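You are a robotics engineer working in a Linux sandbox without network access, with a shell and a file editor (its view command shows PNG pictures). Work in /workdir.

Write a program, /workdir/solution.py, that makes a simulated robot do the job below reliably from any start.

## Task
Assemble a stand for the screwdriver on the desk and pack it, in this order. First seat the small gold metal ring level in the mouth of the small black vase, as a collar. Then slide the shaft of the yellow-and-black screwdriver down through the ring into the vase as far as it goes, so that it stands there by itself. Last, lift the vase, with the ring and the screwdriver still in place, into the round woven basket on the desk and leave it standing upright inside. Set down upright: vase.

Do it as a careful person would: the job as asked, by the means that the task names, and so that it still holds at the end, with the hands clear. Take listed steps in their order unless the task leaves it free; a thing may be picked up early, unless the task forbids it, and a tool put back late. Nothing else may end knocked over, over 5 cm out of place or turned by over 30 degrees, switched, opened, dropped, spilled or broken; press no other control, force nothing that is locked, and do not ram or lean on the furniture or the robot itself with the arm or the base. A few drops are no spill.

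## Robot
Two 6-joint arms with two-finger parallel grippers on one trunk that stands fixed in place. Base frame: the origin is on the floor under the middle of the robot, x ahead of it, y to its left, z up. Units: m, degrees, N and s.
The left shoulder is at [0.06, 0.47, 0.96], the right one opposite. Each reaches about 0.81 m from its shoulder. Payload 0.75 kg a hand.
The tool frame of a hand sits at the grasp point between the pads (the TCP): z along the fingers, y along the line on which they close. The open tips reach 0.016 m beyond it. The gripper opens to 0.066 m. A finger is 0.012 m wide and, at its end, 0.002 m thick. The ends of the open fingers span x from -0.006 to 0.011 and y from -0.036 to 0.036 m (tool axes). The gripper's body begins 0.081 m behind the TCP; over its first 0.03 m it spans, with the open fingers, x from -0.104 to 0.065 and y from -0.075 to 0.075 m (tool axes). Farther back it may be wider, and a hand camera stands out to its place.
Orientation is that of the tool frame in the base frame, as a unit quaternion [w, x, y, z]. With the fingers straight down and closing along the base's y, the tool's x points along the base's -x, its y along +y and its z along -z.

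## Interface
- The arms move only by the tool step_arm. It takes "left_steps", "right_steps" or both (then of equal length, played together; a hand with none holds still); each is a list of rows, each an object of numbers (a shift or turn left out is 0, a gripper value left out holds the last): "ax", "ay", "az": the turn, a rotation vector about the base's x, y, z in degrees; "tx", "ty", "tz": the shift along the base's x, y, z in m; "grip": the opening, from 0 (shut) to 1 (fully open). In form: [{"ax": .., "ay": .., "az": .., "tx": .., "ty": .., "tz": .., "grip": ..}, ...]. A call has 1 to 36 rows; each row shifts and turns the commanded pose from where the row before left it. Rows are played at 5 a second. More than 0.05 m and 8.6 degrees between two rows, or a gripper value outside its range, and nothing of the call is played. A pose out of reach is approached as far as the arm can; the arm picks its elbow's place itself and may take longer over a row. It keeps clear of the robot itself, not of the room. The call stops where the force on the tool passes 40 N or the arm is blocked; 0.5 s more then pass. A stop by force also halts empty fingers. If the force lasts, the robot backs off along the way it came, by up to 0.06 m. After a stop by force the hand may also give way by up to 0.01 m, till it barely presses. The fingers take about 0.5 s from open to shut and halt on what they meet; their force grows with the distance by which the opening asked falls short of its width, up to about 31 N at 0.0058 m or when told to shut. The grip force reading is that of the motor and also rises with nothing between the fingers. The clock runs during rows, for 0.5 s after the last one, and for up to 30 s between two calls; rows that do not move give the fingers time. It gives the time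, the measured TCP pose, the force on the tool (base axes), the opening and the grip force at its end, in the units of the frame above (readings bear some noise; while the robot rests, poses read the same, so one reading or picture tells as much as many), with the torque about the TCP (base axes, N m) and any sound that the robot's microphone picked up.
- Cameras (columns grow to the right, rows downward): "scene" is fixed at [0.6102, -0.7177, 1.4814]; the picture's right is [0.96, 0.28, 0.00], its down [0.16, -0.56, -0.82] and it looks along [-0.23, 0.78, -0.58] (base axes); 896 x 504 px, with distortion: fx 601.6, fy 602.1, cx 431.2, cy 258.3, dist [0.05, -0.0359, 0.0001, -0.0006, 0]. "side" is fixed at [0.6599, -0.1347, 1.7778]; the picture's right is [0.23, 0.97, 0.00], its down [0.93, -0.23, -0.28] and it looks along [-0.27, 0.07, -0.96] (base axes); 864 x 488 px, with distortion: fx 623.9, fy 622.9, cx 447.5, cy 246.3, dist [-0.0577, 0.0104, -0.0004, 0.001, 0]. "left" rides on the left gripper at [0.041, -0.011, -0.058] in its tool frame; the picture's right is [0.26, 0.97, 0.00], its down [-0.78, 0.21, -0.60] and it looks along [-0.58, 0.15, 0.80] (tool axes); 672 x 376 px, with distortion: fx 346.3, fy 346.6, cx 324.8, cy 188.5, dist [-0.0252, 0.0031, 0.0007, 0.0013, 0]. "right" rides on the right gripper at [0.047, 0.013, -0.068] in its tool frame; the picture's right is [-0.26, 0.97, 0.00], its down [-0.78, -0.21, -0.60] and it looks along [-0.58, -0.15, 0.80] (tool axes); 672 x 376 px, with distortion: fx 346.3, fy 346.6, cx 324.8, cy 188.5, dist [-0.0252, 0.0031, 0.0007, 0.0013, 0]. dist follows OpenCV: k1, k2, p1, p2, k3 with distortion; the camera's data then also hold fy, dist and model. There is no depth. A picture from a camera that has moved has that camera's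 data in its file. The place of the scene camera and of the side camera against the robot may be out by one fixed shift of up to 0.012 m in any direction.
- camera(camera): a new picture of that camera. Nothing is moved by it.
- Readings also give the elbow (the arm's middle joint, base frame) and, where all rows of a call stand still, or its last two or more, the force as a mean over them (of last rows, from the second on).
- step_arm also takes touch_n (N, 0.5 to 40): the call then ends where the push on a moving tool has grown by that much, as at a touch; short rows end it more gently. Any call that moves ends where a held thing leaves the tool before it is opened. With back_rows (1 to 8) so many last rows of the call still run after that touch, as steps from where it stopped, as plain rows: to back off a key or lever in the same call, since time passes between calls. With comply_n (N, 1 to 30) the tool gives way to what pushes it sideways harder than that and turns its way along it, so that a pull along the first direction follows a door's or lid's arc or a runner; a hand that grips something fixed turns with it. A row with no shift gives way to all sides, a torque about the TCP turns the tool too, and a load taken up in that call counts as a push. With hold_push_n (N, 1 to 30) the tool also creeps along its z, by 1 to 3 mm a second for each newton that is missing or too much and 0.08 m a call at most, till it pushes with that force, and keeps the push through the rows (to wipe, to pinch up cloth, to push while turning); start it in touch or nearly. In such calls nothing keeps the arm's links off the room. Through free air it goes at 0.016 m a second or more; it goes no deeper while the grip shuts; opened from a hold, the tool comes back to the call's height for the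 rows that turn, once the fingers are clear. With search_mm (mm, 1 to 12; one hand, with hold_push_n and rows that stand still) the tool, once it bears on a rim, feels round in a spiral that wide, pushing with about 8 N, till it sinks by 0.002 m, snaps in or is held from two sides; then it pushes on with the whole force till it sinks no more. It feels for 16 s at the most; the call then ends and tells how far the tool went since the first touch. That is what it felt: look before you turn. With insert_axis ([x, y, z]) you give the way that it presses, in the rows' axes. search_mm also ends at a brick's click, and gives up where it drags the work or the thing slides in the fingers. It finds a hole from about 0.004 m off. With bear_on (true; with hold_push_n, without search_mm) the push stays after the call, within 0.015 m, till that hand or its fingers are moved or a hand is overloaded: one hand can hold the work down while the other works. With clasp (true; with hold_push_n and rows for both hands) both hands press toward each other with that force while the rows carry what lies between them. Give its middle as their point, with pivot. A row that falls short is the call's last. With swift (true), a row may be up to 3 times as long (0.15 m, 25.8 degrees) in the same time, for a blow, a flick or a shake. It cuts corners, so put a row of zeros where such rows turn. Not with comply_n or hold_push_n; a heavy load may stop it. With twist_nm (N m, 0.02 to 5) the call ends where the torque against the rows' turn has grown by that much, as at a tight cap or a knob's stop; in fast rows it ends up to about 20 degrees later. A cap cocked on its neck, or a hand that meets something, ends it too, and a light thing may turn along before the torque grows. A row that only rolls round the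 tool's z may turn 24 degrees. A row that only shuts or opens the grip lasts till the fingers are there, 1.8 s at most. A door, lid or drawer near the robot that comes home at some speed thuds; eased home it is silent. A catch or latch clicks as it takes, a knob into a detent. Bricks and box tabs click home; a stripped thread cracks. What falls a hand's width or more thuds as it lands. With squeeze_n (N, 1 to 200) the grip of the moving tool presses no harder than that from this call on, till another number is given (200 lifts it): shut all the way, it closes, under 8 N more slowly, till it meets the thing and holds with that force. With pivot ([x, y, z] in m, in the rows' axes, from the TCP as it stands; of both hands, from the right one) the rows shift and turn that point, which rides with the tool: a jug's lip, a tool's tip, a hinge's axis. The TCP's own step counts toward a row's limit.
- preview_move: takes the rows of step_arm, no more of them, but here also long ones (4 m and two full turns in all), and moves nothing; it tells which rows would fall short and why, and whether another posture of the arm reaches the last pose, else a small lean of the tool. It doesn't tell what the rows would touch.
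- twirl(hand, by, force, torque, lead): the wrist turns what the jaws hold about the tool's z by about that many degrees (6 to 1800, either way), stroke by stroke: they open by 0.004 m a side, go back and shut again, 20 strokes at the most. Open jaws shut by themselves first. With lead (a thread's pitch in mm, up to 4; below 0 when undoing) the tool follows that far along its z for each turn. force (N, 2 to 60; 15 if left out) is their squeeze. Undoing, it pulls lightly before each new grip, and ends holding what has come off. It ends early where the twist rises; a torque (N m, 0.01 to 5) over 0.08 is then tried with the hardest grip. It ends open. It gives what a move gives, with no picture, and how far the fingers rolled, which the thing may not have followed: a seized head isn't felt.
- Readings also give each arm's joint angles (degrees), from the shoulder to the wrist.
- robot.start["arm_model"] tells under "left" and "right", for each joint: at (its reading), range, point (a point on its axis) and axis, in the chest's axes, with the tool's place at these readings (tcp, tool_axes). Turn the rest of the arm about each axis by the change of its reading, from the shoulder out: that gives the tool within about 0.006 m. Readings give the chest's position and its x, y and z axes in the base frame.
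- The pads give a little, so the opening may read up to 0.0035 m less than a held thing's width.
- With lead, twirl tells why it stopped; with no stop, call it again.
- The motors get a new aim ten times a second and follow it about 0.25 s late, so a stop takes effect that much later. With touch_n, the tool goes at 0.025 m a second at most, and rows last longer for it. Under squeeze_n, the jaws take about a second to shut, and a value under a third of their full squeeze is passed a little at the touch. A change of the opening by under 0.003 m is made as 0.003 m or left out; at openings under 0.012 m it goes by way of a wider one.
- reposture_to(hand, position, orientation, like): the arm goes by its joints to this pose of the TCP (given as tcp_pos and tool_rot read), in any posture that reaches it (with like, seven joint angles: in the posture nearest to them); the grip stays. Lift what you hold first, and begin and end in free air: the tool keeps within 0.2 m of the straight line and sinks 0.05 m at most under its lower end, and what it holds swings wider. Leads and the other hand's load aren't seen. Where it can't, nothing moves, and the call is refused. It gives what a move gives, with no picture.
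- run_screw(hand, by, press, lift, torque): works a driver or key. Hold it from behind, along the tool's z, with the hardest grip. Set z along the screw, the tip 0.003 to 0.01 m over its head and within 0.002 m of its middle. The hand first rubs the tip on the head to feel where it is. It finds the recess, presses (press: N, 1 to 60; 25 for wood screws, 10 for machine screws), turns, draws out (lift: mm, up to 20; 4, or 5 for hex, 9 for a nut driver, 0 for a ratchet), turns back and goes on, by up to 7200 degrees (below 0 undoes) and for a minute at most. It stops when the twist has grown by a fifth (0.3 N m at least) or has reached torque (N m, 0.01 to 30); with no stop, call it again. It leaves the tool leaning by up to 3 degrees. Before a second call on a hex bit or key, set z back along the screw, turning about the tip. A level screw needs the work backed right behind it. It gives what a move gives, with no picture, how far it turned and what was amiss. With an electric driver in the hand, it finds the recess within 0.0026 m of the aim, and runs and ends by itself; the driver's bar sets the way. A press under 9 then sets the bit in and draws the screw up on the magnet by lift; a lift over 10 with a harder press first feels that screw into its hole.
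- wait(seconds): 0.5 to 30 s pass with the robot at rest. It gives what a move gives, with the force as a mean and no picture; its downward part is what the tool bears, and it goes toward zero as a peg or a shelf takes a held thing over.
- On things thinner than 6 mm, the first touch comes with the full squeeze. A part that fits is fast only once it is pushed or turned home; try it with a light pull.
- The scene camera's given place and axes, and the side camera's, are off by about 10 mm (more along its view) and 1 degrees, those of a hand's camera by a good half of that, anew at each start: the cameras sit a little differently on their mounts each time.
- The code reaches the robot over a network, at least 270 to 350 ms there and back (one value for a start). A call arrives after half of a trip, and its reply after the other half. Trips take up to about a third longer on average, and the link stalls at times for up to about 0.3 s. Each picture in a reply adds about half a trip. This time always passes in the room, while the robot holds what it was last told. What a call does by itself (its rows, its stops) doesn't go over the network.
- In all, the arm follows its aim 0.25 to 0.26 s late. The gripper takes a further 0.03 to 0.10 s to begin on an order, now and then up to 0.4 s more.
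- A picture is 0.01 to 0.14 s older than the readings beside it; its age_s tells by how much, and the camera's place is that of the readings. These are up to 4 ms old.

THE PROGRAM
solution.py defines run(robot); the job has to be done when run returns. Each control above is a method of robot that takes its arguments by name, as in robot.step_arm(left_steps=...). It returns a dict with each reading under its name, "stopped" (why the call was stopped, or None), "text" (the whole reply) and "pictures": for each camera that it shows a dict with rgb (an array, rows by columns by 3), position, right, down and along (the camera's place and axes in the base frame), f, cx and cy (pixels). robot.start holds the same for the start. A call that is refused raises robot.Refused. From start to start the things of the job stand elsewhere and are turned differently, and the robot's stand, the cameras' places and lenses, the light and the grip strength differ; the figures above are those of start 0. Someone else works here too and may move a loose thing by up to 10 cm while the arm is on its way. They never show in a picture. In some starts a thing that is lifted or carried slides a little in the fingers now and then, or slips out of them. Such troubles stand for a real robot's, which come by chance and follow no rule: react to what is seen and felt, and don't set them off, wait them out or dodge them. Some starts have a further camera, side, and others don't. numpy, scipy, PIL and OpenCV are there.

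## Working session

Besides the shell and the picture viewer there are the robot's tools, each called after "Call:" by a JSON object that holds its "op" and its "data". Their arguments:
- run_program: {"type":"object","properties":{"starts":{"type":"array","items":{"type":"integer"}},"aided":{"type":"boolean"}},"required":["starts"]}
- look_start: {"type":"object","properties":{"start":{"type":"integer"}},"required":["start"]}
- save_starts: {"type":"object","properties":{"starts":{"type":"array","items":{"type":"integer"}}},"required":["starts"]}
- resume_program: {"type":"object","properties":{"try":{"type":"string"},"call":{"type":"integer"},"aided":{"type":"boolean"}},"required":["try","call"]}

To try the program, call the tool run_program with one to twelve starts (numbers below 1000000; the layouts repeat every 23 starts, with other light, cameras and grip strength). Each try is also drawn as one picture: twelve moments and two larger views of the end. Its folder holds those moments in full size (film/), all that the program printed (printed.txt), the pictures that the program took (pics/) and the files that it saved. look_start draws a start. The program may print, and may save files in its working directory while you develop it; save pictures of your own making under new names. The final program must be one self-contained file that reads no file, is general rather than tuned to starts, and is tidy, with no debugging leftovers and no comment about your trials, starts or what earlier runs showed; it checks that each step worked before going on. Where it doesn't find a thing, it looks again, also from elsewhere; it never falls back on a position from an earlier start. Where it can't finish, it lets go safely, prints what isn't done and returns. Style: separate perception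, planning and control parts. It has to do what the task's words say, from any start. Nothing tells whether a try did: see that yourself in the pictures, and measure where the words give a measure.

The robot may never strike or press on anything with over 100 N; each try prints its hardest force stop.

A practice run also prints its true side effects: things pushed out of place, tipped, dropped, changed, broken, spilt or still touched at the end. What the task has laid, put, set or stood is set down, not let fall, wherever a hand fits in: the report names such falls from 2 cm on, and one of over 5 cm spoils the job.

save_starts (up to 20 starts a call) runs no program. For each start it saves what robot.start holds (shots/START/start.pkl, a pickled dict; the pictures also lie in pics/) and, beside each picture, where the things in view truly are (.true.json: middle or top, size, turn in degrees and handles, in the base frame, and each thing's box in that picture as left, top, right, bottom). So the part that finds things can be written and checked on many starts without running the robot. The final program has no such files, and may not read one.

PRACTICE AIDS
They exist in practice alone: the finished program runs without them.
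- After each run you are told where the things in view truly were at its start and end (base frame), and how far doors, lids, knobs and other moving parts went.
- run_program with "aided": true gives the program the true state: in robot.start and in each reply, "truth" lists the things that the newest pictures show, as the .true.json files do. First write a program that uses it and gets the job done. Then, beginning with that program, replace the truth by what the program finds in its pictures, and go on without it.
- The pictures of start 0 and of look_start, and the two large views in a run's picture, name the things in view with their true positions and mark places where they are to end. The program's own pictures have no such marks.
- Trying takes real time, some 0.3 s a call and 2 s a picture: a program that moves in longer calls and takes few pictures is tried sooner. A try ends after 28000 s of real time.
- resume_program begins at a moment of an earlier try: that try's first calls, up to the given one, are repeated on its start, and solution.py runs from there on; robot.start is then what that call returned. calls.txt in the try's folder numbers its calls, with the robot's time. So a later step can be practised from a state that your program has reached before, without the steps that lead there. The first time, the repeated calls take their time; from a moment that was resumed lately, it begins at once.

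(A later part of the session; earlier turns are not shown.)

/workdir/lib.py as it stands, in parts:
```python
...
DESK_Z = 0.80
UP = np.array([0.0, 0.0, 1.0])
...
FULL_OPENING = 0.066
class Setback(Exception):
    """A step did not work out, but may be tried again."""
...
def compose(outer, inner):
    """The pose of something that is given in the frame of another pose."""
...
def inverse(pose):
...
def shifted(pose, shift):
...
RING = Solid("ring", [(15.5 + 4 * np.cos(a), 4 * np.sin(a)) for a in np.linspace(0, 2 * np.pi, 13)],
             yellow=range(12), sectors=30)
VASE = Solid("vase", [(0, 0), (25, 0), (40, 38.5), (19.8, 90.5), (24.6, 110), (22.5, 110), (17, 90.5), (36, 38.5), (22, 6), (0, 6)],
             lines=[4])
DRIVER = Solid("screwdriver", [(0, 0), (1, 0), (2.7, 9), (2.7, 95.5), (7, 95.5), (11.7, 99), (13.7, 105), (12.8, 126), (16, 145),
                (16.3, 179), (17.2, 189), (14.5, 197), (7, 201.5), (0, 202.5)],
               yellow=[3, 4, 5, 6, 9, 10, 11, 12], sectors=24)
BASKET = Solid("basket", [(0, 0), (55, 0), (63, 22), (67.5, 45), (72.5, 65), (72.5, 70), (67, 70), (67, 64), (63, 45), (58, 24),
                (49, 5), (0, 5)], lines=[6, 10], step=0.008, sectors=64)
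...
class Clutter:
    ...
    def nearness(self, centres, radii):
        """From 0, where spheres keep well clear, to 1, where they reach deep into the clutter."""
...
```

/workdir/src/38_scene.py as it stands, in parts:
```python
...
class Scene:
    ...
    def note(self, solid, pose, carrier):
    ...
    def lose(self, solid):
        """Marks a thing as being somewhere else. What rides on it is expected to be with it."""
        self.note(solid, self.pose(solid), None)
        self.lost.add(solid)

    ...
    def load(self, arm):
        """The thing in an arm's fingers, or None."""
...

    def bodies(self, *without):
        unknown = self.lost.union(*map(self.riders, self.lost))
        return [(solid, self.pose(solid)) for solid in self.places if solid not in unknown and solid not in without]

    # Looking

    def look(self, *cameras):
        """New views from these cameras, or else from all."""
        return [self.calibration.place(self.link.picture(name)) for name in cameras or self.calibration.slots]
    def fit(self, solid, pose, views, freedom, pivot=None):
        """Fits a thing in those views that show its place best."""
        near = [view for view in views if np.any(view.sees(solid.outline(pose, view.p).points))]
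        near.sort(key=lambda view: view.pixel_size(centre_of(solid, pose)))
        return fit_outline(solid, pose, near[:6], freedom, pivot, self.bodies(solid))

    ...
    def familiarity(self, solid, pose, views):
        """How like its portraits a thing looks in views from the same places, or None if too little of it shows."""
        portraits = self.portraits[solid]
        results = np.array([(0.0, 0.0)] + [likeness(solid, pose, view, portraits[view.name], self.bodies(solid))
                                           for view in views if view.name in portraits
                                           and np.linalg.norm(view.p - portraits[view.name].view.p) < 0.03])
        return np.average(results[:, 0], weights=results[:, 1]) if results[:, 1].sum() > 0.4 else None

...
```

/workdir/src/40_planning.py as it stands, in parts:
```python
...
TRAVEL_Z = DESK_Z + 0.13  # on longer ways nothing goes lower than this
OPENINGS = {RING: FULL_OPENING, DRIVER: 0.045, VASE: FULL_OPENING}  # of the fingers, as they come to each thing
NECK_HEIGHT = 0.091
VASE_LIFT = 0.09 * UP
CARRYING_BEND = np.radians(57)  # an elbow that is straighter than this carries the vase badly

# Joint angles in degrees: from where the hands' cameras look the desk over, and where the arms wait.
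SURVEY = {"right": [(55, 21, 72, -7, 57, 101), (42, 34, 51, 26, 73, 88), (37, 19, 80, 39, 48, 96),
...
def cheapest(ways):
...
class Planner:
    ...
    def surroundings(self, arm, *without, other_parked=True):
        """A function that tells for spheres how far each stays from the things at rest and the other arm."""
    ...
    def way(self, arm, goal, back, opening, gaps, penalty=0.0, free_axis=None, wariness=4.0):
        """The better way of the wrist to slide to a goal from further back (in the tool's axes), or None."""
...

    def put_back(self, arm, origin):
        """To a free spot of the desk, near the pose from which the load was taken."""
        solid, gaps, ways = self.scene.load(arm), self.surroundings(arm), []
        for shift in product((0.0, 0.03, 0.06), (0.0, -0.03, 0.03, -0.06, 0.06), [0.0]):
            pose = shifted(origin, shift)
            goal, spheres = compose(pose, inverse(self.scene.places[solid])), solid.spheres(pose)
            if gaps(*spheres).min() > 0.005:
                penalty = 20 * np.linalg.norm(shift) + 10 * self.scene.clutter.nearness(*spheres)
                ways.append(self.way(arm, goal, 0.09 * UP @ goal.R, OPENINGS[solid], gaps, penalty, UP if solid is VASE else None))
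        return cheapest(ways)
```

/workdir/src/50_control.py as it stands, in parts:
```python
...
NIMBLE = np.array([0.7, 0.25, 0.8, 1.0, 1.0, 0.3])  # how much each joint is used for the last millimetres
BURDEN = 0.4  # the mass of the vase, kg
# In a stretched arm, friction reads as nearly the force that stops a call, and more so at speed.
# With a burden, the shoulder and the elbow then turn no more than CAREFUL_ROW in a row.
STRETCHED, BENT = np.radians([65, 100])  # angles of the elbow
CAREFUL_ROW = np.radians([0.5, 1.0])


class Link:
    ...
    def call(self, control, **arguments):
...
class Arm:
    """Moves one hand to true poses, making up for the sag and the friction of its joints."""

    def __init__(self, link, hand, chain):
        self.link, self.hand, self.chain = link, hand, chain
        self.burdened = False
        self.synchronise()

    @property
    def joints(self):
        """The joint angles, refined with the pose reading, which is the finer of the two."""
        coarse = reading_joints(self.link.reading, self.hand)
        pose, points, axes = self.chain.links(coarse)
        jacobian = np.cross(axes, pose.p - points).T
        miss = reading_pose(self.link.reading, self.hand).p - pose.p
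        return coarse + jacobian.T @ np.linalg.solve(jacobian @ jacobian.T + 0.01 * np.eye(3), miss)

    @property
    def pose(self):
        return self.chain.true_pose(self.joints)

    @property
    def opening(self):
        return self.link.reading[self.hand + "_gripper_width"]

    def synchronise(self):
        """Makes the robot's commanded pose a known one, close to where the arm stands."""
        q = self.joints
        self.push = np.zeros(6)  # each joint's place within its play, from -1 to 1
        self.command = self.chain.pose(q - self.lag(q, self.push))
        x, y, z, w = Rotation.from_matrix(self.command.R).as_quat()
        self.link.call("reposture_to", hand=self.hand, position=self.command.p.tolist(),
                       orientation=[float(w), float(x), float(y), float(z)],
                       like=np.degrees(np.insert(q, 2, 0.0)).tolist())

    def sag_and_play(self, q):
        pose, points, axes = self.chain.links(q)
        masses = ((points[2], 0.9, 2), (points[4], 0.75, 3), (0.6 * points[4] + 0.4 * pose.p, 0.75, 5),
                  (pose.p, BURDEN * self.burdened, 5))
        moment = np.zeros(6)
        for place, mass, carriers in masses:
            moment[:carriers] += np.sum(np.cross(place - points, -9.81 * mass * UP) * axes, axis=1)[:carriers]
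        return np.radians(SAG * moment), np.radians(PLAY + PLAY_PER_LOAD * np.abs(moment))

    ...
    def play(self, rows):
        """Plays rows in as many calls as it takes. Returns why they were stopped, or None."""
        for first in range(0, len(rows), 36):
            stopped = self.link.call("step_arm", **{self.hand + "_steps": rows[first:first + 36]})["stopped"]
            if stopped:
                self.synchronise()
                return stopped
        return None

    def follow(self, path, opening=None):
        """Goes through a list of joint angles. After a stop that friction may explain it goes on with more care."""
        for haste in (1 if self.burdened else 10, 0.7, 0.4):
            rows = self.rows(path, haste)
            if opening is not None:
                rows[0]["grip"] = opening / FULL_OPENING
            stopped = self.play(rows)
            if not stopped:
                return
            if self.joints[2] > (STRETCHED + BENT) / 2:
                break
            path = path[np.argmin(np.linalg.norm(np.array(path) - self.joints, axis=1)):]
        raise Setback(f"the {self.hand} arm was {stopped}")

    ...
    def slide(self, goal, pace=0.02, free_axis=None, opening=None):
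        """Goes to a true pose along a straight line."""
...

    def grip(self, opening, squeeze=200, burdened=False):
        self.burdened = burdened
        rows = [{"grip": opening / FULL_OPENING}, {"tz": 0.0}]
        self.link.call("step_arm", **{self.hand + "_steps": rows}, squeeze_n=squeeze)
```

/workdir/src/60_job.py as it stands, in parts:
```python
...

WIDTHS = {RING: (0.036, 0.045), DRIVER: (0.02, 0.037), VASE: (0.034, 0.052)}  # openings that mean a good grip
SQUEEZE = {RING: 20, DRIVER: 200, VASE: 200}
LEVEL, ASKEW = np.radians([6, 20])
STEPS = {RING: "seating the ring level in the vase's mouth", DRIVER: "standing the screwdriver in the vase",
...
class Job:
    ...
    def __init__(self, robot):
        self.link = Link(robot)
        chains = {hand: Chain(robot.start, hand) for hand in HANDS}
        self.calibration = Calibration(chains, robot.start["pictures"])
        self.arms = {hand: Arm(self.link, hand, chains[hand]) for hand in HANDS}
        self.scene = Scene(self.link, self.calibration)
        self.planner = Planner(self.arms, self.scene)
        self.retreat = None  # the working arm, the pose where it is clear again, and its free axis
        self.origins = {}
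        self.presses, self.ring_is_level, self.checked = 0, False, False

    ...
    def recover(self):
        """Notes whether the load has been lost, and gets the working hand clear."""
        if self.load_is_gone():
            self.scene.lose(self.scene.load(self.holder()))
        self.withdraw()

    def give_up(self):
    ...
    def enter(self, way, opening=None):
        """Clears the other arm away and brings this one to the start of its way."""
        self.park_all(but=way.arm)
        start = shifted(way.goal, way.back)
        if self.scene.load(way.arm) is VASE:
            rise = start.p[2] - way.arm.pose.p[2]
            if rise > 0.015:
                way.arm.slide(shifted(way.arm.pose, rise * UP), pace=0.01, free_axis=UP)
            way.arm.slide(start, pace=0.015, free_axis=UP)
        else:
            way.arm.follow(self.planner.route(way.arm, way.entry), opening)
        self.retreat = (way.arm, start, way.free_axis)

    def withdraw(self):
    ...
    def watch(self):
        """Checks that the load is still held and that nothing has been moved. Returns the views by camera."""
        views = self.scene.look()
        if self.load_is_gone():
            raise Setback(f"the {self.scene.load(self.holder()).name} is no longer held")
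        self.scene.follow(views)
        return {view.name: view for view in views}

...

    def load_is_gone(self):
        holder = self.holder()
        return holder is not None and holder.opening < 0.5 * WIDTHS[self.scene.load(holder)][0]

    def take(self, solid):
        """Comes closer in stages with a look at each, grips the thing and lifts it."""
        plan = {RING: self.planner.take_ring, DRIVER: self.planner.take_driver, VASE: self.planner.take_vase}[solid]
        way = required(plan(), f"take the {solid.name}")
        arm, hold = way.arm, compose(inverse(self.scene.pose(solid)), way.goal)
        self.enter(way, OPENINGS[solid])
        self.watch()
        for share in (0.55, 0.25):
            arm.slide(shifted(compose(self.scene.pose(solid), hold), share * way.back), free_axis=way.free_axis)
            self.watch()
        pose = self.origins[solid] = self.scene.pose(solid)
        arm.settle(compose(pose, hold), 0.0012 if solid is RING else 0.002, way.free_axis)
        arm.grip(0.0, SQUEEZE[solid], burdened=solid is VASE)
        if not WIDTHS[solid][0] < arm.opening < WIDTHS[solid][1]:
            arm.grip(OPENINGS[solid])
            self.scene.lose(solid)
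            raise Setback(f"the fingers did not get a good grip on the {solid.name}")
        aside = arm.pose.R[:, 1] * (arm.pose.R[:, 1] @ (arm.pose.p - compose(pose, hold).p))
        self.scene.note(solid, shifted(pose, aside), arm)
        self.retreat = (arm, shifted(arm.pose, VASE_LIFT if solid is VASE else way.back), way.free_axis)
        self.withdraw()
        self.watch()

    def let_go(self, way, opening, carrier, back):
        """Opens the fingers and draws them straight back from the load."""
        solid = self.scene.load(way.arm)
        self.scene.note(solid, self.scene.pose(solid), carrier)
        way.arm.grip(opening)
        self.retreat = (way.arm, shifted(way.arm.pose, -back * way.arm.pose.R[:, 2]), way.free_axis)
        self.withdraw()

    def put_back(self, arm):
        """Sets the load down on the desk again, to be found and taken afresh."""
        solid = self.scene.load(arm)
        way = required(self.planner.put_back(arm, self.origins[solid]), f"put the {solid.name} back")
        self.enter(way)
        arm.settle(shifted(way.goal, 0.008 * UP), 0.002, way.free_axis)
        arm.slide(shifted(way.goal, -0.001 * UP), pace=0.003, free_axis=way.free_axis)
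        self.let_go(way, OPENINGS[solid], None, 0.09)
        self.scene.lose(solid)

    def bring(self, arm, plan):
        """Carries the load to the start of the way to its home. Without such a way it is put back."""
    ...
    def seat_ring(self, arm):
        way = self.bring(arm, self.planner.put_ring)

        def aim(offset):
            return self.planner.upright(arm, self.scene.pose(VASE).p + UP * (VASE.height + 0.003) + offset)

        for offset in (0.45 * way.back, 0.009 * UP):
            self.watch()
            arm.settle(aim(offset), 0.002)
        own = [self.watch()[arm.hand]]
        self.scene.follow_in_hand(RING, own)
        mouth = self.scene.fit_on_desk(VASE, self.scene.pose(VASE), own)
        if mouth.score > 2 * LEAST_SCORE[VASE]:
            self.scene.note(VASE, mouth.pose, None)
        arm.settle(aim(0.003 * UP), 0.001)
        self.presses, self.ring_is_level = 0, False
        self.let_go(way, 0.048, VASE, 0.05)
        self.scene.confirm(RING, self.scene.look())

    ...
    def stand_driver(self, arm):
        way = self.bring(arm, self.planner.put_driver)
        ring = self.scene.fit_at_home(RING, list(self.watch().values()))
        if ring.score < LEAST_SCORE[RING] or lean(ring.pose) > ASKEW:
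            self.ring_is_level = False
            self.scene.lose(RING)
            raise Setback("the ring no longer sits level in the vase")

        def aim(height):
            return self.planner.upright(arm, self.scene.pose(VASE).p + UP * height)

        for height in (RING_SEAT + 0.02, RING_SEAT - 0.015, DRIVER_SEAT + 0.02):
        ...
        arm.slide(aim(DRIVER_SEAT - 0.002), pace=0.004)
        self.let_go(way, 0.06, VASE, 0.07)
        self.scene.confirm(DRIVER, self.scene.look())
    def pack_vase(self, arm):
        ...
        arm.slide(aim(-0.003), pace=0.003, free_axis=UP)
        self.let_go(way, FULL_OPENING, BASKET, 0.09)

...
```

```bash
cd /workdir && python3 - <<'EOF'
import re
def sub(path, old, new, count=1):
    s=open(path).read(); assert old in s, (path, old); open(path,'w').write(s.replace(old,new) if count==0 else s.replace(old,new,count))

# planning
P='src/40_planning.py'
sub(P,'''OPENINGS = {RING: FULL_OPENING, DRIVER: 0.045, VASE: FULL_OPENING}  # of the fingers, as they come to each thing
NECK_HEIGHT = 0.091
''','''NECK_HEIGHT = 0.091
''')
sub(P,'''# Joint angles in degrees: from where''','''# How each thing is gripped: the fingers' opening as they come, the opening that they are then told,
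# their squeeze in N, the openings that mean a good grip, and the mass that they then carry in kg.
# On the vase they are not told to shut, so that they cannot catch the handle if the vase slips.
Grip = namedtuple("Grip", "opened closed squeeze least most mass")
GRIPS = {RING: Grip(FULL_OPENING, 0.0, 20, 0.036, 0.045, 0.0),
         DRIVER: Grip(0.045, 0.0, 200, 0.02, 0.037, 0.0),
         VASE: Grip(FULL_OPENING, 0.034, 200, 0.039, 0.052, 0.4)}

# Joint angles in degrees: from where''')
s=open(P).read(); s=re.sub(r'OPENINGS\[(\w+)\]',r'GRIPS[\1].opened',s); open(P,'w').write(s)
old=s[s.index('    def put_back(self, arm, origin):'):]
sub(P,old,'''    def put_back(self, arm, origin, first_hold):
        """To a free spot of the desk, near the pose from which the load was taken.

        A load that has pivoted in the fingers may be set down with the hand as it was, and then pivots back.
        """
        solid, gaps, ways = self.scene.load(arm), self.surroundings(arm), []
        holds = ((inverse(self.scene.places[solid]), 0.0), (first_hold, 20.0))
        for x, y, (hold, reluctance) in product((0.0, 0.03, 0.06), (0.0, -0.03, 0.03, -0.06, 0.06), holds):
            pose = shifted(origin, [x, y, 0.0])
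            goal, spheres = compose(pose, hold), solid.spheres(pose)
            if gaps(*spheres).min() > 0.005:
                penalty = reluctance + 20 * np.hypot(x, y) + 10 * self.scene.clutter.nearness(*spheres)
                ways.append(self.way(arm, goal, 0.09 * UP @ goal.R, GRIPS[solid].opened, gaps, penalty,
                                     UP if solid is VASE else None))
        return cheapest(ways)
''')

# scene
S='src/38_scene.py'
sub(S,'''        """Marks a thing as being somewhere else. What rides on it is expected to be with it."""
        self.note(solid, self.pose(solid), None)
''','''        """Marks a thing as being somewhere else, likely on the desk below. What rides on it is expected to be with it."""
        pose = self.pose(solid)
        self.note(solid, shifted(pose, (DESK_Z - pose.p[2]) * UP), None)
''')
sub(S,'''    def bodies(self, *without):
        unknown = self.lost.union(*map(self.riders, self.lost))
        return [(solid, self.pose(solid)) for solid in self.places if solid not in unknown and solid not in without]
''','''    def bodies(self, *without):
        """The things with their poses, the lost ones where they are likely to be."""
        return [(solid, self.pose(solid)) for solid in self.places if solid not in without]

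    def screens(self, solid):
        """The other things whose places are known, and which may hide this one from a camera."""
        return self.bodies(solid, *self.lost.union(*map(self.riders, self.lost)))
''')
sub(S,'freedom, pivot, self.bodies(solid))','freedom, pivot, self.screens(solid))')
sub(S,'portraits[view.name], self.bodies(solid))','portraits[view.name], self.screens(solid))')

# control
C='src/50_control.py'
sub(C,'''BURDEN = 0.4  # the mass of the vase, kg
''','')
sub(C,'''CAREFUL_ROW = np.radians([0.5, 1.0])
''','''CAREFUL_ROW = np.radians([0.5, 1.0])
MOST_ROWS, CAREFUL_ROWS = 36, 4  # in one call; with a burden the grip is checked more often
''')
sub(C,'''        self.burdened = False
        self.synchronise()
''','''        self.grip = None
        self.synchronise()
''')
sub(C,'''    def synchronise(self):''','''    @property
    def burden(self):
        return self.grip.mass if self.grip else 0.0

    @property
    def has_lost_load(self):
        return self.grip is not None and self.opening < (self.grip.closed + self.grip.least) / 2

    def synchronise(self):''')
sub(C,'(pose.p, BURDEN * self.burdened, 5)','(pose.p, self.burden, 5)')
sub(C,'''        for first in range(0, len(rows), 36):
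            stopped = self.link.call("step_arm", **{self.hand + "_steps": rows[first:first + 36]})["stopped"]
            if stopped:
                self.synchronise()
                return stopped
        return None
''','''        size = CAREFUL_ROWS if self.burden else MOST_ROWS
        for first in range(0, len(rows), size):
            stopped = self.link.call("step_arm", **{self.hand + "_steps": rows[first:first + size]})["stopped"]
            if stopped or self.has_lost_load:
                self.synchronise()
            if self.has_lost_load:
                raise Setback(f"the load has slipped out of the {self.hand} hand")
            if stopped:
                return stopped
        return None
''')
sub(C,'(1 if self.burdened else 10, 0.7, 0.4)','(1 if self.burden else 10, 0.7, 0.4)')
s=open(C).read(); old=s[s.index('    def grip(self, opening'):]
sub(C,old,'''    def move_fingers(self, opening, squeeze):
        rows = [{"grip": opening / FULL_OPENING}, {"tz": 0.0}]
        self.link.call("step_arm", **{self.hand + "_steps": rows}, squeeze_n=squeeze)

    def close(self, grip):
        """Closes the fingers on a thing, and tells whether they hold it well."""
        self.grip = grip
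        self.move_fingers(grip.closed, grip.squeeze)
        return grip.least < self.opening < grip.most

    def open(self, opening):
        self.grip = None
        self.move_fingers(opening, 200)
''')

# job
J='src/60_job.py'
sub(J,'''WIDTHS = {RING: (0.036, 0.045), DRIVER: (0.02, 0.037), VASE: (0.034, 0.052)}  # openings that mean a good grip
SQUEEZE = {RING: 20, DRIVER: 200, VASE: 200}
''','')
sub(J,'''        self.origins = {}
''','''        self.origin = None  # the pose from which the load was taken, and how it was held then
''')
sub(J,'''        """Notes whether the load has been lost, and gets the working hand clear."""
        if self.load_is_gone():
            self.scene.lose(self.scene.load(self.holder()))
        self.withdraw()
''','''        """Gets the working hand clear, and opens it if its load has slipped out."""
        holder = self.holder()
        if holder and holder.has_lost_load:
            self.let_go(holder, None, FULL_OPENING, 0.09)
        self.withdraw()
''')
sub(J,'''        """Checks that the load is still held and that nothing has been moved. Returns the views by camera."""
        views = self.scene.look()
        if self.load_is_gone():
            raise Setback(f"the {self.scene.load(self.holder()).name} is no longer held")
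''','''        """Checks how the load is held and that nothing has been moved. Returns the views by camera."""
        views = self.scene.look()
''')
sub(J,'''    def load_is_gone(self):
        holder = self.holder()
        return holder is not None and holder.opening < 0.5 * WIDTHS[self.scene.load(holder)][0]

''','')
sub(J,'self.enter(way, OPENINGS[solid])','self.enter(way, GRIPS[solid].opened)')
sub(J,'''        pose = self.origins[solid] = self.scene.pose(solid)
''','''        pose = self.scene.pose(solid)
        self.origin = (pose, hold)
''')
sub(J,'''        arm.grip(0.0, SQUEEZE[solid], burdened=solid is VASE)
        if not WIDTHS[solid][0] < arm.opening < WIDTHS[solid][1]:
            arm.grip(OPENINGS[solid])
''','''        if not arm.close(GRIPS[solid]):
            arm.open(GRIPS[solid].opened)
''')
s=open(J).read(); old=s[s.index('    def let_go('):s.index('    def put_back(')]
sub(J,old,'''    def let_go(self, arm, home, opening, back):
        """Opens the fingers and draws them straight back. A load that is not left in a home has to be found again."""
        solid = self.scene.load(arm)
        if home:
            self.scene.note(solid, self.scene.pose(solid), home)
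        else:
            self.scene.lose(solid)
        arm.open(opening)
        self.retreat = (arm, shifted(arm.pose, -back * arm.pose.R[:, 2]), UP if solid is VASE else None)
        self.withdraw()

''')
sub(J,'self.planner.put_back(arm, self.origins[solid])','self.planner.put_back(arm, *self.origin)')
sub(J,'''        self.let_go(way, OPENINGS[solid], None, 0.09)
        self.scene.lose(solid)
''','''        self.let_go(arm, None, GRIPS[solid].opened, 0.09)
''')
sub(J,'self.let_go(way, 0.048, VASE, 0.05)','self.let_go(arm, VASE, 0.048, 0.05)')
sub(J,'self.let_go(way, 0.06, VASE, 0.07)','self.let_go(arm, VASE, 0.06, 0.07)')
sub(J,'self.let_go(way, FULL_OPENING, BASKET, 0.09)','self.let_go(arm, BASKET, FULL_OPENING, 0.09)')
sub(J,'''        way = self.bring(arm, self.planner.put_driver)
''','''        self.bring(arm, self.planner.put_driver)
''')
sub(J,'way.arm.slide(start, pace=0.015, free_axis=UP)','way.arm.slide(start, pace=0.01, free_axis=UP)')
EOF
grep -n "OPENINGS\|burdened\|WIDTHS\|origins\|\.grip(" src/*.py t4.py ev.py off.py; grep -n "def picture" -A3 src/50_control.py; python3 build.py log && python3 -c "import solution"
```

```text
src/20_calibration.py:136:            origins = np.array([pose.p for pose in poses])[owners]
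src/20_calibration.py:138:            depths = (DESK_Z - origins[..., 2]) / directions[..., 2]
src/20_calibration.py:139:            spots = origins + directions * depths[..., None]
35:    def picture(self, camera):
36-        return View(camera, self.call("camera", camera=camera)["pictures"][camera], self.reading)
37-
38-
```

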